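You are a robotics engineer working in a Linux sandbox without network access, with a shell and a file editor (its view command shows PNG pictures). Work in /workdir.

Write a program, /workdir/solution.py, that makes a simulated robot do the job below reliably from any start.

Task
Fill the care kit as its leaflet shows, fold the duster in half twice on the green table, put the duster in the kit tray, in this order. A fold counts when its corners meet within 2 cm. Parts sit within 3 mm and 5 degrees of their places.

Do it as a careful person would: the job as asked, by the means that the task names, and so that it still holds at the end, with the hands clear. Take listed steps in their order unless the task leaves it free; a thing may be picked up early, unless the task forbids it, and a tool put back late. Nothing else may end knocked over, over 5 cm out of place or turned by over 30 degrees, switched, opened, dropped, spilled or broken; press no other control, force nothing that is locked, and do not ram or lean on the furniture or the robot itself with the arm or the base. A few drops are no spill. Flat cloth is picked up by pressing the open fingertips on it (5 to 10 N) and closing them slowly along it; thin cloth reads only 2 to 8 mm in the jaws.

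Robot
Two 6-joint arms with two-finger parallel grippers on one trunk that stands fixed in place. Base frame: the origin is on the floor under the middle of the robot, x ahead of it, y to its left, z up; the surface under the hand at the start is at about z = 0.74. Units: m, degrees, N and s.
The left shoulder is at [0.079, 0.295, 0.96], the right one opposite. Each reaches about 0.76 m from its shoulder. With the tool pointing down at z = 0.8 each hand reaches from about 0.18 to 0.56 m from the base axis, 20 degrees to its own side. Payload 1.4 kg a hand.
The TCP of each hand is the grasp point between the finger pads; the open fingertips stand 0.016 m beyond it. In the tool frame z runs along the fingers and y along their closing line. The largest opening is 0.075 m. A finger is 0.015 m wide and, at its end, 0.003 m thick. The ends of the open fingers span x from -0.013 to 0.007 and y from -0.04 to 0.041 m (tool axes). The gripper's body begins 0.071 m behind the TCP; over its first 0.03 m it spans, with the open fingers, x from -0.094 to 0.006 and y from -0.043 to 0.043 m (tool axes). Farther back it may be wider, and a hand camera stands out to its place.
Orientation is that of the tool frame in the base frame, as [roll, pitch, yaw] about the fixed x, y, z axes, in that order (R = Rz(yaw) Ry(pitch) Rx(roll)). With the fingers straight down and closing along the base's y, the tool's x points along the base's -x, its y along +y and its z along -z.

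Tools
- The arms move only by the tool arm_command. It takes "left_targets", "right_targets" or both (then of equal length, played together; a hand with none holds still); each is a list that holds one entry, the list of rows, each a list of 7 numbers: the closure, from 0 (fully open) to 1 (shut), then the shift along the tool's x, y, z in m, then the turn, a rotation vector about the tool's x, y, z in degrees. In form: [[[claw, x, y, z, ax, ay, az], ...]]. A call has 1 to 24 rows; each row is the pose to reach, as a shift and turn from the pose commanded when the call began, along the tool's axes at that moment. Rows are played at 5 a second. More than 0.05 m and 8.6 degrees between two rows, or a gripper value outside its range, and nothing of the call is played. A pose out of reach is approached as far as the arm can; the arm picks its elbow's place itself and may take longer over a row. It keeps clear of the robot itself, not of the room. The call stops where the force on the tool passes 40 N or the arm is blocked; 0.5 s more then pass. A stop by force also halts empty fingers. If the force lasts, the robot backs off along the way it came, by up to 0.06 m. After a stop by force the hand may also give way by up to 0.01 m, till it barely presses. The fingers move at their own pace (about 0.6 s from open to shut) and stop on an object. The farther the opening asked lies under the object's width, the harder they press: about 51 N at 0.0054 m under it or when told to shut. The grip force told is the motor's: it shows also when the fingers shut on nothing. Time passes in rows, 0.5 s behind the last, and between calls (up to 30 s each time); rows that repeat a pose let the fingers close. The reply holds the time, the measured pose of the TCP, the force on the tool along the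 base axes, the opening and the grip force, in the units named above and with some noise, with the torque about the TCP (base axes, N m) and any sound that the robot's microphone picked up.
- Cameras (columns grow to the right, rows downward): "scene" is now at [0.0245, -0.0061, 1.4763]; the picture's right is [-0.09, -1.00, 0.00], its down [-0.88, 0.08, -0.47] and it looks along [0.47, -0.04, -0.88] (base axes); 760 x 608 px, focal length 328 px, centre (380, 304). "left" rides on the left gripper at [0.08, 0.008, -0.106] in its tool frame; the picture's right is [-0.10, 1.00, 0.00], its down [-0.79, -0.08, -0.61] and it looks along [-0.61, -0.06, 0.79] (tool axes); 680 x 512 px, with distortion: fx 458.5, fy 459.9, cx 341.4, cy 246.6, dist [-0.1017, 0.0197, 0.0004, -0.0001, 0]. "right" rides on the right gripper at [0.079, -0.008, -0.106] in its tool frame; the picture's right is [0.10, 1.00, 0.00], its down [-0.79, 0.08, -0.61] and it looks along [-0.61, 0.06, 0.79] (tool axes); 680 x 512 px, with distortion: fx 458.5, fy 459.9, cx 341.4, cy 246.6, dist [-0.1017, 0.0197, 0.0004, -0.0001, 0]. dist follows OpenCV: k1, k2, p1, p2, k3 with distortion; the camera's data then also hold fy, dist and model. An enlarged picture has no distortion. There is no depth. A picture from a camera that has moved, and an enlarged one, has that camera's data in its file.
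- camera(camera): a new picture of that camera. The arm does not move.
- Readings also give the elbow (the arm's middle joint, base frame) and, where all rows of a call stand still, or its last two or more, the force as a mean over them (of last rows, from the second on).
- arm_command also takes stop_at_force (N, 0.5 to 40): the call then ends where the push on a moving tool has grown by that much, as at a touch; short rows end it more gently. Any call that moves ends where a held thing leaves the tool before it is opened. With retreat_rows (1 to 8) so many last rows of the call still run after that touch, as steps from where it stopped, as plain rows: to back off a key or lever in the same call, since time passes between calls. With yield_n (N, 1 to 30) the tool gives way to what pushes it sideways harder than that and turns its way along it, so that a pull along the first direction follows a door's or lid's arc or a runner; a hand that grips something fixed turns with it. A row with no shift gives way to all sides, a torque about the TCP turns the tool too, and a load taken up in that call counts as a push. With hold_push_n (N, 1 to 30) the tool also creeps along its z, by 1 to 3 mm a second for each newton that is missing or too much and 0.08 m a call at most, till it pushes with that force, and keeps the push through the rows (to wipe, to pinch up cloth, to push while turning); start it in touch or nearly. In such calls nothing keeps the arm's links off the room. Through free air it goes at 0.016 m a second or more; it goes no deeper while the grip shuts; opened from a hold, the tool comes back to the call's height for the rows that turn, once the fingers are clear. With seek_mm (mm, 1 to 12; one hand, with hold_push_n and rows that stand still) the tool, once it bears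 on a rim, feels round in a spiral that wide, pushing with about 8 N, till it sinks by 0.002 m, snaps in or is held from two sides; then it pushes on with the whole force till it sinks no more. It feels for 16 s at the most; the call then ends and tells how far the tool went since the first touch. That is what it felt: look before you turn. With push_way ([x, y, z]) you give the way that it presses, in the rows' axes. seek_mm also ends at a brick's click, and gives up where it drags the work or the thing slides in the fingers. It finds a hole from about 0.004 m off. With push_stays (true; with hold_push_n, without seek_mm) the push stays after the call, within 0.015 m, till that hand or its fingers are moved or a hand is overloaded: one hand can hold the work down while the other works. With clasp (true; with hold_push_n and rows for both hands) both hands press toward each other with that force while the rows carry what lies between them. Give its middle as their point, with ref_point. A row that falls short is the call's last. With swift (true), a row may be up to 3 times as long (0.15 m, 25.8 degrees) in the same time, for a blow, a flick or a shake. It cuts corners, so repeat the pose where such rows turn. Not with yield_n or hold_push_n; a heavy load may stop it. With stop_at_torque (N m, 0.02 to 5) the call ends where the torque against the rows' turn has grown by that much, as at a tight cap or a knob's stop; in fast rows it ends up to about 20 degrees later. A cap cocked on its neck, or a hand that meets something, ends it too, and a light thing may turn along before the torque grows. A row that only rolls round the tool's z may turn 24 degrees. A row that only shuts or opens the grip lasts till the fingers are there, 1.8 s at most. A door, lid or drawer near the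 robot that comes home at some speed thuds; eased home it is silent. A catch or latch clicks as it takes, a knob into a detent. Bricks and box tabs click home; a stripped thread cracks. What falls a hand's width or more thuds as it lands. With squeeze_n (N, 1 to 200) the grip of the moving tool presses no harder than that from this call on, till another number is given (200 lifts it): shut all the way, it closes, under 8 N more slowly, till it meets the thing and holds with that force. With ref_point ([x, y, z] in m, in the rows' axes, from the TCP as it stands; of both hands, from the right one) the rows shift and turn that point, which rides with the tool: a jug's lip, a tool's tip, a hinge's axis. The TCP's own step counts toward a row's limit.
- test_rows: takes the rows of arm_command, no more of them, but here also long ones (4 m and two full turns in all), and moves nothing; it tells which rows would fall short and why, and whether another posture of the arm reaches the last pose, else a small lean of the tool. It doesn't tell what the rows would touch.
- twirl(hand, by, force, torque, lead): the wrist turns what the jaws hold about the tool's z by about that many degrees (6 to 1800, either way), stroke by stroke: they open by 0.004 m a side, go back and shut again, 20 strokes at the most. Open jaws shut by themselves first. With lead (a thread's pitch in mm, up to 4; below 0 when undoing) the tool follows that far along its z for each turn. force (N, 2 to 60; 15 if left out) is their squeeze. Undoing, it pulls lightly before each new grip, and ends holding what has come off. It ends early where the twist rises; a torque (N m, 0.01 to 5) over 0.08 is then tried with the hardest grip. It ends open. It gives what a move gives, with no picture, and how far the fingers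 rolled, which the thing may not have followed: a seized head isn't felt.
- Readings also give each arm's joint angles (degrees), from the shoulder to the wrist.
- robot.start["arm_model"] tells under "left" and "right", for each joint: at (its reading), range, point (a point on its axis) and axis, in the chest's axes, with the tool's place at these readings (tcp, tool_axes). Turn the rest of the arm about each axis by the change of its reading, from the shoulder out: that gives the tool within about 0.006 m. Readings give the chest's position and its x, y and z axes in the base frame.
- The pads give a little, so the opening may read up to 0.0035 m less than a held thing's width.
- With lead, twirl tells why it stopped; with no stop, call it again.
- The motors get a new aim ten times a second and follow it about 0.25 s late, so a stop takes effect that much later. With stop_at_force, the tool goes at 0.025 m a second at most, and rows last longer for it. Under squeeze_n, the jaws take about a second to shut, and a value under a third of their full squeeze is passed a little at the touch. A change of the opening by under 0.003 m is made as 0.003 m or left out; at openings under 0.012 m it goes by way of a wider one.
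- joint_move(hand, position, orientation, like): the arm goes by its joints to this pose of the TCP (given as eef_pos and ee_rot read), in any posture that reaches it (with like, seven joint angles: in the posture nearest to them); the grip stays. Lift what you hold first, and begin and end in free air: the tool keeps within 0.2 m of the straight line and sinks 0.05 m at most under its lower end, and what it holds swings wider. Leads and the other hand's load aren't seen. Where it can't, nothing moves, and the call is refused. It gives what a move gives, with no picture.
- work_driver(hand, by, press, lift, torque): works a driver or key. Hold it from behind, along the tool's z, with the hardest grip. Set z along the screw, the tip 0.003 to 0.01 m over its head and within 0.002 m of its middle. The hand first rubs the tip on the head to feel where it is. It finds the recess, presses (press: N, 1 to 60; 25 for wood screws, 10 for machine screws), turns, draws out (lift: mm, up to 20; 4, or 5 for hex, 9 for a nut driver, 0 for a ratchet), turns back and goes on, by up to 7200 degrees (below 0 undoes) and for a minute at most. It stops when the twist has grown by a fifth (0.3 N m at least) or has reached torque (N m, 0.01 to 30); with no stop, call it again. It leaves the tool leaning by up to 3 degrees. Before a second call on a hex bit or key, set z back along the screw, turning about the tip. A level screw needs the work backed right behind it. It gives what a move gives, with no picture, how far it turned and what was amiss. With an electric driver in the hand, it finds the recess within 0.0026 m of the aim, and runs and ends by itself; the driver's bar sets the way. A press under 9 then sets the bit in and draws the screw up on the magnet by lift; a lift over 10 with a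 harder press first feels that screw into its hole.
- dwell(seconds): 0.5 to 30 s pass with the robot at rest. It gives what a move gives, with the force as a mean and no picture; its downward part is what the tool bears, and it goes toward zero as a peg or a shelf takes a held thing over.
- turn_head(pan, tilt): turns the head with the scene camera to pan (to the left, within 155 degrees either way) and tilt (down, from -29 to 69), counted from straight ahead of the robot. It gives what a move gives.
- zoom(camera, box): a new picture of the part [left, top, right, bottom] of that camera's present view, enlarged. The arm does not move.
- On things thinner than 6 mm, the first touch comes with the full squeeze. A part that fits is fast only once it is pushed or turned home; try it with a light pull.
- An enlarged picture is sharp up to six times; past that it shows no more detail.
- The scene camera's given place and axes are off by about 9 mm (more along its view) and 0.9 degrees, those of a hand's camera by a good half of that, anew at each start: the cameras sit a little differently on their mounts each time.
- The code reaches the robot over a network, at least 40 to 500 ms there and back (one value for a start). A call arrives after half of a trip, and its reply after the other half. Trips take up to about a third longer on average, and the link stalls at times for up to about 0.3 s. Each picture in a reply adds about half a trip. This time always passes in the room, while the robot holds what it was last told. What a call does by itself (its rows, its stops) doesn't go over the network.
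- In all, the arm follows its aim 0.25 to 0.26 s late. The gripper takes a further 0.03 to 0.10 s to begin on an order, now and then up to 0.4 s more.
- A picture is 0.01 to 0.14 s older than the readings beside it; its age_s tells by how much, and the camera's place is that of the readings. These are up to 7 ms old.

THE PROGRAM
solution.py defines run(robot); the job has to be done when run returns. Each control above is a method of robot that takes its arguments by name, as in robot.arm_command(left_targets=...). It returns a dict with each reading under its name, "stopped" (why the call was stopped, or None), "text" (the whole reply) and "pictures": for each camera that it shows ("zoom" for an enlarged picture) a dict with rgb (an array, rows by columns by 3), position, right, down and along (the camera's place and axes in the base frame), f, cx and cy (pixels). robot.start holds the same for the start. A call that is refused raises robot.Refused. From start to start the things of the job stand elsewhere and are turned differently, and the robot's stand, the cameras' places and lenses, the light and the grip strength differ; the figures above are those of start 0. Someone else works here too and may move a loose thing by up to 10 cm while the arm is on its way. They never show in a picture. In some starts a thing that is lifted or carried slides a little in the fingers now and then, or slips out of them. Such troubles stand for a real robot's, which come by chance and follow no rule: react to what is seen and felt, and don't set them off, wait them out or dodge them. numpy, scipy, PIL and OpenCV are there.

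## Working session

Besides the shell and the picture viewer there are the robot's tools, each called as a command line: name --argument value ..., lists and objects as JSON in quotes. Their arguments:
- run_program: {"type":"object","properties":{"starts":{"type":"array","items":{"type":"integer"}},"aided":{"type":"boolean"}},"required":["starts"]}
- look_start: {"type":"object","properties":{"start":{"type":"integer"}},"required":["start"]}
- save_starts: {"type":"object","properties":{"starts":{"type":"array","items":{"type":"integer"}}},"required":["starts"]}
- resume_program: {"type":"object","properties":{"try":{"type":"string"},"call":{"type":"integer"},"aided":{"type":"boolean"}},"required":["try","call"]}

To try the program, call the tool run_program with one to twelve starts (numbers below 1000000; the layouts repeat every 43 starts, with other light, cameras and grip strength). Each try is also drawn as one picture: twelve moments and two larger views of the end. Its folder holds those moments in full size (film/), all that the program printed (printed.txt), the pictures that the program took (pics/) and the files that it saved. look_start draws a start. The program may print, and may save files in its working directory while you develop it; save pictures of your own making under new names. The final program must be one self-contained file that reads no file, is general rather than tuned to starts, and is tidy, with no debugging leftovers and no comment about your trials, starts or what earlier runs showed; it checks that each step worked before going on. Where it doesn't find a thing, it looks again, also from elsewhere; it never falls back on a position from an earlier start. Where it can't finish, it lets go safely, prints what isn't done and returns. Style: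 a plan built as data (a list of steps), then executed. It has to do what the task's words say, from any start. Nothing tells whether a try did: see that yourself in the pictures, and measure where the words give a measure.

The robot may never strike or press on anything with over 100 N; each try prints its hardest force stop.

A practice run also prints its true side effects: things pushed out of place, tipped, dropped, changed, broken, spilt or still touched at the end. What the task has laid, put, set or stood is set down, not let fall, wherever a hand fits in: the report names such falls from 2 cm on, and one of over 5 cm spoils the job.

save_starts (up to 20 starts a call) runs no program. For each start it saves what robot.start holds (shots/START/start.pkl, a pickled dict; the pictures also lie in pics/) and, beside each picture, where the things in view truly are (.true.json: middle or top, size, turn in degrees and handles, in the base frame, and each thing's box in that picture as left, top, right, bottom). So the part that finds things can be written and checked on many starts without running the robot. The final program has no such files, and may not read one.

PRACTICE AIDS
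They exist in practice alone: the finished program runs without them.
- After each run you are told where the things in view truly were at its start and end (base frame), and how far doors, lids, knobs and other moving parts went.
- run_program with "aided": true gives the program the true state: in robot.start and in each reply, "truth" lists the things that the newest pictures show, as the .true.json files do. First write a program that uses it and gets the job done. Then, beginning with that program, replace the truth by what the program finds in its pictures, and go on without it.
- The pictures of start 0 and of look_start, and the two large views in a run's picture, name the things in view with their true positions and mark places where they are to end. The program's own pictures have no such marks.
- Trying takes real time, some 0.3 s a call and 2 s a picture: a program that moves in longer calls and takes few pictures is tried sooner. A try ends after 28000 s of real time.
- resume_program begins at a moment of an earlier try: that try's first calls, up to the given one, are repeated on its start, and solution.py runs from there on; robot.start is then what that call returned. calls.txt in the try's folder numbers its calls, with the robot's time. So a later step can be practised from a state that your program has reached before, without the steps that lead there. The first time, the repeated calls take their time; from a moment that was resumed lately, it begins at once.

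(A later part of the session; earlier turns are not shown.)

```bash
cd /workdir && cat src/j_fold.py src/k_plan.py; cat dev/wv.py
```

```text
# ---------------------------------------------------------------- folding and stowing the duster

MIDDLE_PINCH = Pinch(0.045, 8, ease_at=0.017)
END_PINCH = Pinch(0.046, 10, outside=0.006, rise=0.0014, level_to=0.046, advance=0.3)
STACK_PINCH = Pinch(0.058, 10, outside=0.006, rise=0.003)
END_LEAN, LAYING_TILT = 28, -25
HEM, HEM_HEIGHT, CARRYING_HEIGHT = 0.029, 0.028, 0.06
OPEN, STRIP, SQUARE = (1, 1), (1, 0.5), (0.5, 0.5)
COMPARTMENT, COMPARTMENT_SIZE = np.array([-0.041, 0.0, TRAY_FLOOR]), np.array([0.222, 0.224])


def expect(cell, shape):
    if not has_shape(cell, *shape):
        raise Trouble("the duster does not lie as this step needs it")


def is_folded(cell, shape):
    cell.survey_duster()
    return has_shape(cell, *shape)


def take_middle(cell, poses):
    """Pinches up one ridge between both hands."""
    hover(cell, poses, MIDDLE_PINCH.opening)
    for force in (8, 9, 10):
        pinch(cell, poses, MIDDLE_PINCH._replace(force=force))
        poses = {arm: pose for arm, pose in poses.items() if not holds_cloth(arm)}
        if not poses:
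            return
        follow(cell, [{arm: arm.pose.shifted(UP * 0.02) for arm in poses}], 0.01)
        cell.grip(list(poses), MIDDLE_PINCH.opening)
    raise Trouble("the fingers did not catch the duster")


def fold_across(cell):
    """Lifts the duster by its middle line until both halves hang, and lays them down toward the robot."""
    def hands(at, tilt, line=LEFT):
        return facing(cell, at, line, half, 16, tilt)

    expect(cell, OPEN)
    corners, middle, across, along = lie_of_duster(cell)
    middle, half = middle - along * 0.001, norm(corners[0] + corners[3] - corners[1] - corners[2]) / 4 - 0.023
    end = np.array([np.clip(0.35, cell.table[0] - 0.258, cell.table[0] - 0.178), max(0.0, cell.table[1] + 0.045), TABLE_Z + 0.008])
    top = at_height(end + AHEAD * 0.21, TABLE_Z + 0.175)
    take_middle(cell, {arm: level_hand(cell, arm, middle + across * half * arm.side, bearing(-across * arm.side), 16, 35)
                       for arm in cell.arms})
    half = norm(cell.left.pose.outward(TIP) - cell.right.pose.outward(TIP)) / 2 + 0.001
    follow(cell, [{arm: arm.pose.shifted(UP * 0.03) for arm in cell.arms},
                  hands(at_height(middle * 0.7 + top * 0.3, top[2]), 0, across), hands(top, 12)], 0.02)
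    check_hold(cell.arms)
    follow(cell, [hands((top + end) / 2 + (0.01, 0, -0.008), 18), hands(end + (0.02, 0, 0.006), 30), hands(end, 30)], 0.012)
    let_go(cell, cell.arms, 0.022, [(0.012, AHEAD * -0.003), (0.05, AHEAD * -0.006)])
    withdraw(cell, cell.arms)


def strip_lie(cell):
    """The strip's middle and the bearing of its length, and the place that it is folded at."""
    corners, middle, across, along = lie_of_duster(cell)
    turn = bearing(along if norm(corners[3] - corners[0]) > norm(corners[1] - corners[0]) else -across)
    return middle, turn, np.array([max(0.398, cell.table[0] - 0.105), max(0.0, cell.table[1] + 0.025), TABLE_Z])


def runs_ahead(cell):
    cell.survey_duster()
    middle, turn, goal = strip_lie(cell)
    print('   strip', ints(middle - goal), round(turn)) #D
    return abs(turn) < 12 and norm(middle - goal) < 0.04


def turn_strip(cell):
    """Turns the folded strip with two fingertips until it runs away from the robot, its open side to the left."""
    def hand(arm, share):
        tip = middle + (goal - middle) * (min(1.0, 1.5 * share), np.clip(2 * share - 1, 0, 1), 0.0)
        tip = tip - arm.side * toward(turn * (1 - share) - 15) * (0.1 + 0.002 * share)
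        straight = arm.heading_to(tip)
        heading = 0.45 * straight - 0.55 * 90 * arm.side
        poses = [hand_at(tip, np.interp(lean, (34, 48), (heading, straight)), lean) for lean in range(22, 45)]
        return next((pose for pose in poses if arm.reaches(pose, 0.015)), hand_at(tip, straight, 44))

    expect(cell, STRIP)
    middle, turn, goal = strip_lie(cell)
    shares = np.linspace(0, 1, 5 + int(max(abs(turn) / 5, norm(goal - middle) / 0.008)))
    slide(cell, [{arm: hand(arm, share) for arm in cell.arms} for share in shares], 0.0)


def take_near_end(cell, corners, along, across):
    """Pinches both layers at both near corners of the strip. Returns how far the open corner stands out beside the left hand."""
    def poses_for(arms):
        return {arm: edge_pose(cell, arm, edges[arm], along, bearing(-across * arm.side), END_LEAN, grip) for arm in arms}

    def caught(arm):
        left_behind = glance(cell, arm)(grid(edges[arm], along, (0.003, 0.016), across, (-0.008, 0.008))) > 0.5
        print('   left behind', arm.name, round(left_behind.mean(), 2), ints(arm.pose.outward(TIP) - edges[arm])); tag(cell, f'{arm.name}lift{len(V.setdefault("n", []))}') #D
        return holds_cloth(arm) and left_behind.mean() < 0.2

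    corner, grip = corners[0], END_PINCH
    grip = grip._replace(**V.get('end', {})) #D
    edges = {cell.left: rim_point(cell, corner - across * 0.014, along), cell.right: rim_point(cell, corners[1] + across * 0.009, along)}
    hover(cell, poses_for(cell.arms), grip.opening)
    empty = cell.arms
    for _ in range(3):
        for arm in empty:
            cover = glance(cell, arm)
            tag(cell, f'{arm.name}hover{len(V.setdefault("n", []))}') #D
            if arm is cell.left:
                corner = corner_seen(cover, corner, -along, across, 0.03)
            edge = edge_seen(cover, corner - across * 0.014 if arm is cell.left else edges[arm], along)
            print('   edge', arm.name, edge is not None and ints(edge - edges[arm]), 'corner', ints(corner - corners[0])) #D
            edges[arm] = edges[arm] if edge is None else edge
        pinch(cell, poses_for(empty), grip, along, across * 0.005)
        D = cloth(cell, 'pinched', corner + along * .16, .25); print('  pinched far', ints((D[2] - D[1])[:2]), 'moved', ints((D[1] - corners[3])[:2])) #D
        low = {arm: arm.pose.shifted(UP * 0.004) for arm in cell.arms}
        ahead = max(0.024 - (pose.outward(TIP) - edges[arm]) @ along for arm, pose in low.items())
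        follow(cell, [{arm: pose.shifted(UP * 0.022 + along * max(ahead, 0.004)) for arm, pose in low.items()}], 0.008)
        empty = [arm for arm in cell.arms if not caught(arm)]
        D = cloth(cell, 'lifted', corner, .1); print('  held', rel(D[NEAR], cell.left.pose.outward(TIP), along, across), 'far', ints((D[2] - D[1])[:2])); V['n'].append(1) #D
        if not empty:
            return (corner - cell.left.pose.outward(TIP)) @ across
        follow(cell, [low], 0.008)
        grip = grip._replace(rise=grip.rise + 0.0005)
        let_go(cell, empty, grip.opening, [(0.0, UP * 0.025)])
    raise Trouble("the fingers did not catch both layers of the duster")


def far_end(cell, near, along, across):
    """The strip's far open corner and the way along its far edge to the left, as the left hand's camera sees them."""
    cover = glance(cell, cell.left)
    corner = corner_seen(cover, near, along, across, 0.06)
    points = [edge_seen(cover, corner - across * way, -along) for way in np.arange(0.01, 0.125, 0.005)]
    points = np.array([point - corner for point in points if point is not None])
    print('   far edge points', len(points)); tag(cell, 'far') #D
    if len(points) < 8:
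        return corner, across
    skew, offset = stats.theilslopes(points @ along, points @ across)[:2]
    return corner + along * offset, unit(across + along * np.clip(skew, -0.1, 0.1))


def fold_lengthwise(cell):
    """Lays the strip's near end over on its far end.

    The pinch leaves the hem standing up. So the hands take it anew by its faces, bend it back, and lay it down again.
    """
    def hands(ahead, height, tilt):
        return facing(cell, end + along * ahead + UP * height, across, half, END_LEAN, tilt)

    expect(cell, STRIP)
    corners, _, _, along = lie_of_duster(cell)
    across = np.cross(UP, along)
    beside = take_near_end(cell, corners, along, across)
    left, right = (at_height(arm.pose.outward(TIP), TABLE_Z) for arm in cell.arms)
    start, half = (left + right) / 2, (left - right) @ across / 2
    end = start + along * (max(0.378, cell.table[0] - 0.143, min(cell.table[0] - 0.121, 0.43)) - start[0]) / along[0]
    back = (start - end) @ along
    follow(cell, [hands((back - 0.125) / 2, 0.095, 10), hands(-0.125, 0.17, 12)], 0.015)
    follow(cell, [hands(-0.1, 0.135, 5), hands(-0.07, 0.075, LAYING_TILT * 0.7), hands(-0.04, 0.03, LAYING_TILT),
                  hands(-0.015, 0.016, LAYING_TILT), hands(0.0, 0.012, LAYING_TILT)], 0.012)

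    cell.grip(cell.arms, 0.026, 4, limp=True)
    cell.left.opening = cell.right.opening = 0.044
    follow(cell, [hands(0.011, 0.014, LAYING_TILT / 2), hands(0.018, 0.014, 0)], 0.005)
    cell.settle(hands(0.018, 0.008, 0), 0.001, 2)
    cell.grip(cell.arms, 0.0, 8, limp=True)
    cell.grip(cell.arms, 0.0, limp=True)
    check_hold(cell.arms)
    corner, far_edge = far_end(cell, end + along * 0.06 + across * (half + 0.015), along, across)
    D = cloth(cell, 'regrip', end, .13); print('  regrip', mm([a.width for a in cell.arms]), 'held', rel(D[NEAR], cell.left.pose.outward(TIP), along, across), 'beside', mm(beside), 'far', rel(D[FAR], end + across * half, along, across)) #D
    end = at_height(corner - along * 0.06 - across * (half + beside), TABLE_Z)
    follow(cell, [hands(0.008, 0.03, 0), hands(-0.028, 0.035, LAYING_TILT * 0.4), hands(-0.047, 0.022, LAYING_TILT),
                  hands(-0.047, 0.01, LAYING_TILT)], 0.008)
    follow(cell, [hands(-0.047, 0.04, LAYING_TILT / 2), hands(-0.005, 0.042, 0)], 0.012)

    with suppress(Trouble):
        corner, far_edge = far_end(cell, corner, along, across)
    D = cloth(cell, 'look', end, .13); print('  look', rel(D[FAR], end + across * half, along, across), 'seen', rel(corner[None], end + across * half, along, across), 'skew', round(bearing(far_edge) - bearing(across), 1)) #D
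    across, along = far_edge, np.cross(far_edge, UP)
    end = at_height(corner - along * HEM - across * (half + beside - 0.01), TABLE_Z)
    laid = hands(0.0, HEM_HEIGHT, LAYING_TILT)
    follow(cell, [hands(-0.025, HEM_HEIGHT + 0.014, LAYING_TILT / 2), hands(-0.01, HEM_HEIGHT + 0.006, LAYING_TILT), laid], 0.01)
    cell.settle(laid, 0.0015, 2)
    D = cloth(cell, 'relaid', end, .13); glance(cell, cell.left); tag(cell, 'relaidh'); print('  relaid', rel(D, at_height(cell.left.pose.outward(TIP), TABLE_Z), along, across), 'tip', ints(cell.left.pose.outward(TIP) - end - across * half), 'tilt', round(np.degrees(np.arcsin(cell.left.pose.axes[2, 1])))) #D
    let_go(cell, cell.arms, 0.036, [(0.0, UP * 0.03 + along * 0.006)])
    withdraw(cell, cell.arms)


def take_square(cell, arm):
    """Pinches all four layers at the folded duster's closed right side. Returns the hand's axes and the way along that side."""
    corners, middle, across, _ = lie_of_duster(cell)
    along = np.cross(across, UP)
    edge = rim_point(cell, corners[1] + along * 0.1, across)
    edge = rim_point(cell, corners[1] + along * V.get('off', .1), across) #D
    grip = STACK_PINCH
    grip = grip._replace(**V.get('stack', {})) #D
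    pose = edge_pose(cell, arm, edge, across, bearing(along), 4, grip)
    hover(cell, {arm: pose}, grip.opening)
    pinch(cell, {arm: pose}, grip, across)
    state(cell, 'nipped', middle, .13); cell.picture('right', (150, 100, 530, 386)); tag(cell, 'side') #D
    follow(cell, [{arm: arm.drawn_in(arm.pose.shifted(UP * 0.03))}], 0.008)
    left_behind = glance(cell, arm)(grid(edge, across, (0.004, 0.016), along, (0.0, 0.02))) > 0.5
    tag(cell, 'nip'); print('   nip', round(left_behind.mean(), 2), mm(arm.width), round(arm.squeeze)) #D
    check_hold([arm])
    if arm.width < 0.0023 and left_behind.mean() > 0.6:
        raise Trouble("the fingers did not catch all layers of the duster")
    return pose.axes, along


def draw_into_tray(cell, arm):
    """Takes the folded duster by its closed right side and draws it low over the tray's wall."""
    def hand(at, height, left):
        return {arm: arm.drawn_in(placing(TIP, at + UP * height + tray.axes[:, 1] * left, turn @ axes))}

    expect(cell, SQUARE)
    tray, (axes, along) = level_pose(cell.tray), take_square(cell, arm)
    turn = about_z(bearing(tray.axes[:, 0]) - bearing(along))
    CARRYING_HEIGHT = V.get('H', .06) #D
    start, goal = at_height(arm.pose.outward(TIP), TABLE_Z), tray.outward(COMPARTMENT + (0.015, -0.064, 0.0))
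    follow(cell, [hand(start, CARRYING_HEIGHT * 0.8, -0.01), hand(start, CARRYING_HEIGHT, -0.03),
                  hand(goal, CARRYING_HEIGHT - 0.005, CARRYING_HEIGHT)], 0.008)
    state(cell, 'across', tray.outward(COMPARTMENT + LEFT * .07), .17) #D
    follow(cell, [hand(goal, height, 0.007 + 0.8 * height) for height in (0.035, 0.016, 0.008)], 0.008)
    let_go(cell, [arm], 0.04, [(0.012, np.zeros(3)), (0.05, np.zeros(3))])
    withdraw(cell, [arm])


def stow(cell):
    """Brings the folded duster into the tray, or slides it to the middle if it lies there over a wall."""
    arm, goal = cell.right, level_pose(cell.tray).outward(COMPARTMENT)
    middle = at_height(lie_of_duster(cell)[1], TRAY_FLOOR)
    if norm(goal - middle) > 0.09:
        return draw_into_tray(cell, arm)
    pose = level_hand(cell, arm, middle + UP * 0.004, 0, 4)
    slide(cell, [{arm: pose.shifted((goal - middle) * share)} for share in np.linspace(0, 1, 10)], 0.05)


def is_stowed(cell):
    cell.survey_tray()
    folded = is_folded(cell, SQUARE)
    outline = (level_pose(cell.tray).inward(cell.rim[0]) - COMPARTMENT)[:, :2]
    print('   in tray', ints(outline.min(0)), ints(outline.max(0))) #D
    return folded and (np.abs(outline - (0.006, -0.006)) < COMPARTMENT_SIZE / 2 + 0.002).all()


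# ---------------------------------------------------------------- the plan

# done looks whether the aim is reached; act works toward it from what done has seen, at most so many times.
Step = namedtuple("Step", "aim act done tries")


def plan(cell):
    return [
        Step("find the green table", cell.survey_table, lambda: cell.table is not None, 2),
        *(Step(f"calibrate the {arm.name} arm", partial(cell.calibrate, arm), partial(getattr, arm, "calibrated"), 3) for arm in cell.arms),
        *(Step(f"seat the {part.name}", partial(seat, cell, part), partial(is_seated, cell, part), 7) for part in PARTS),
        Step("fold the duster in half", partial(fold_across, cell), partial(is_folded, cell, STRIP), 3),
        Step("turn the duster for its second fold", partial(turn_strip, cell), partial(runs_ahead, cell), 3),
        Step("fold the duster in half again", partial(fold_lengthwise, cell), partial(is_folded, cell, SQUARE), 3),
        Step("put the duster in the kit tray", partial(stow, cell), partial(is_stowed, cell), 4),
        Step("end with the hands clear and every part in its hole", cell.park_both, partial(kit_is_full, cell), 1),
    ]


def empty_hands(cell):
    """Sets down what the hands still hold, and raises them."""
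    with_cloth = [arm for arm in cell.arms if arm not in cell.loads and arm.opening == 0 and holds_cloth(arm)]
< truncated lines 266-269 >
...     cell.move({arm: [arm.pose.shifted(UP * min(0.0, floor + 0.006 - lowest))] for arm in with_cloth}, 0.012, limp=True)
        cell.grip(with_cloth, 0.03, 5, limp=True)
    for arm in cell.arms:
        load = cell.loads.get(arm)
        if load and holds(arm, load.part):
            set_on_duster(cell, arm, load)
        cell.loads.pop(arm, None)
        if arm.pose.at[2] < TRAVEL_Z - 0.01:
            cell.grip([arm], min(WIDEST, arm.width + 0.008), squeeze_n=200, limp=True)
            cell.move({arm: [arm.pose.shifted(UP * 0.025), arm.drawn_in(arm.pose.raised_to(TRAVEL_Z))]}, 0.015, limp=True)


def carry_out(cell, step):
    """Works at a step until its aim is seen to be reached. Returns whether it is."""
    for tries_left in range(step.tries, -1, -1):
        try:
            empty_hands(cell)
            if step.done():
                return True
            if tries_left:
                step.act()
        except (Trouble, ValueError) as trouble:
            print(f"Trouble on the way to {step.aim}: {trouble}.")
            if not isinstance(trouble, Trouble): print(traceback.format_exc()[-500:]) #D
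    return False


def run(robot):
    cell = Cell(robot)
    steps = plan(cell)
    while steps and carry_out(cell, steps[0]):
        print(f"Done: {steps.pop(0).aim}.")
    for step in steps:
        print(f"Not done: {step.aim}.")
    with suppress(Trouble):
        empty_hands(cell)
        cell.park_both()
VARIANT=lambda s:dict(off=.1,stack=dict(advance=.3,rise=.004) if s in(14,10,0) else dict(advance=.5,rise=.0045))
```

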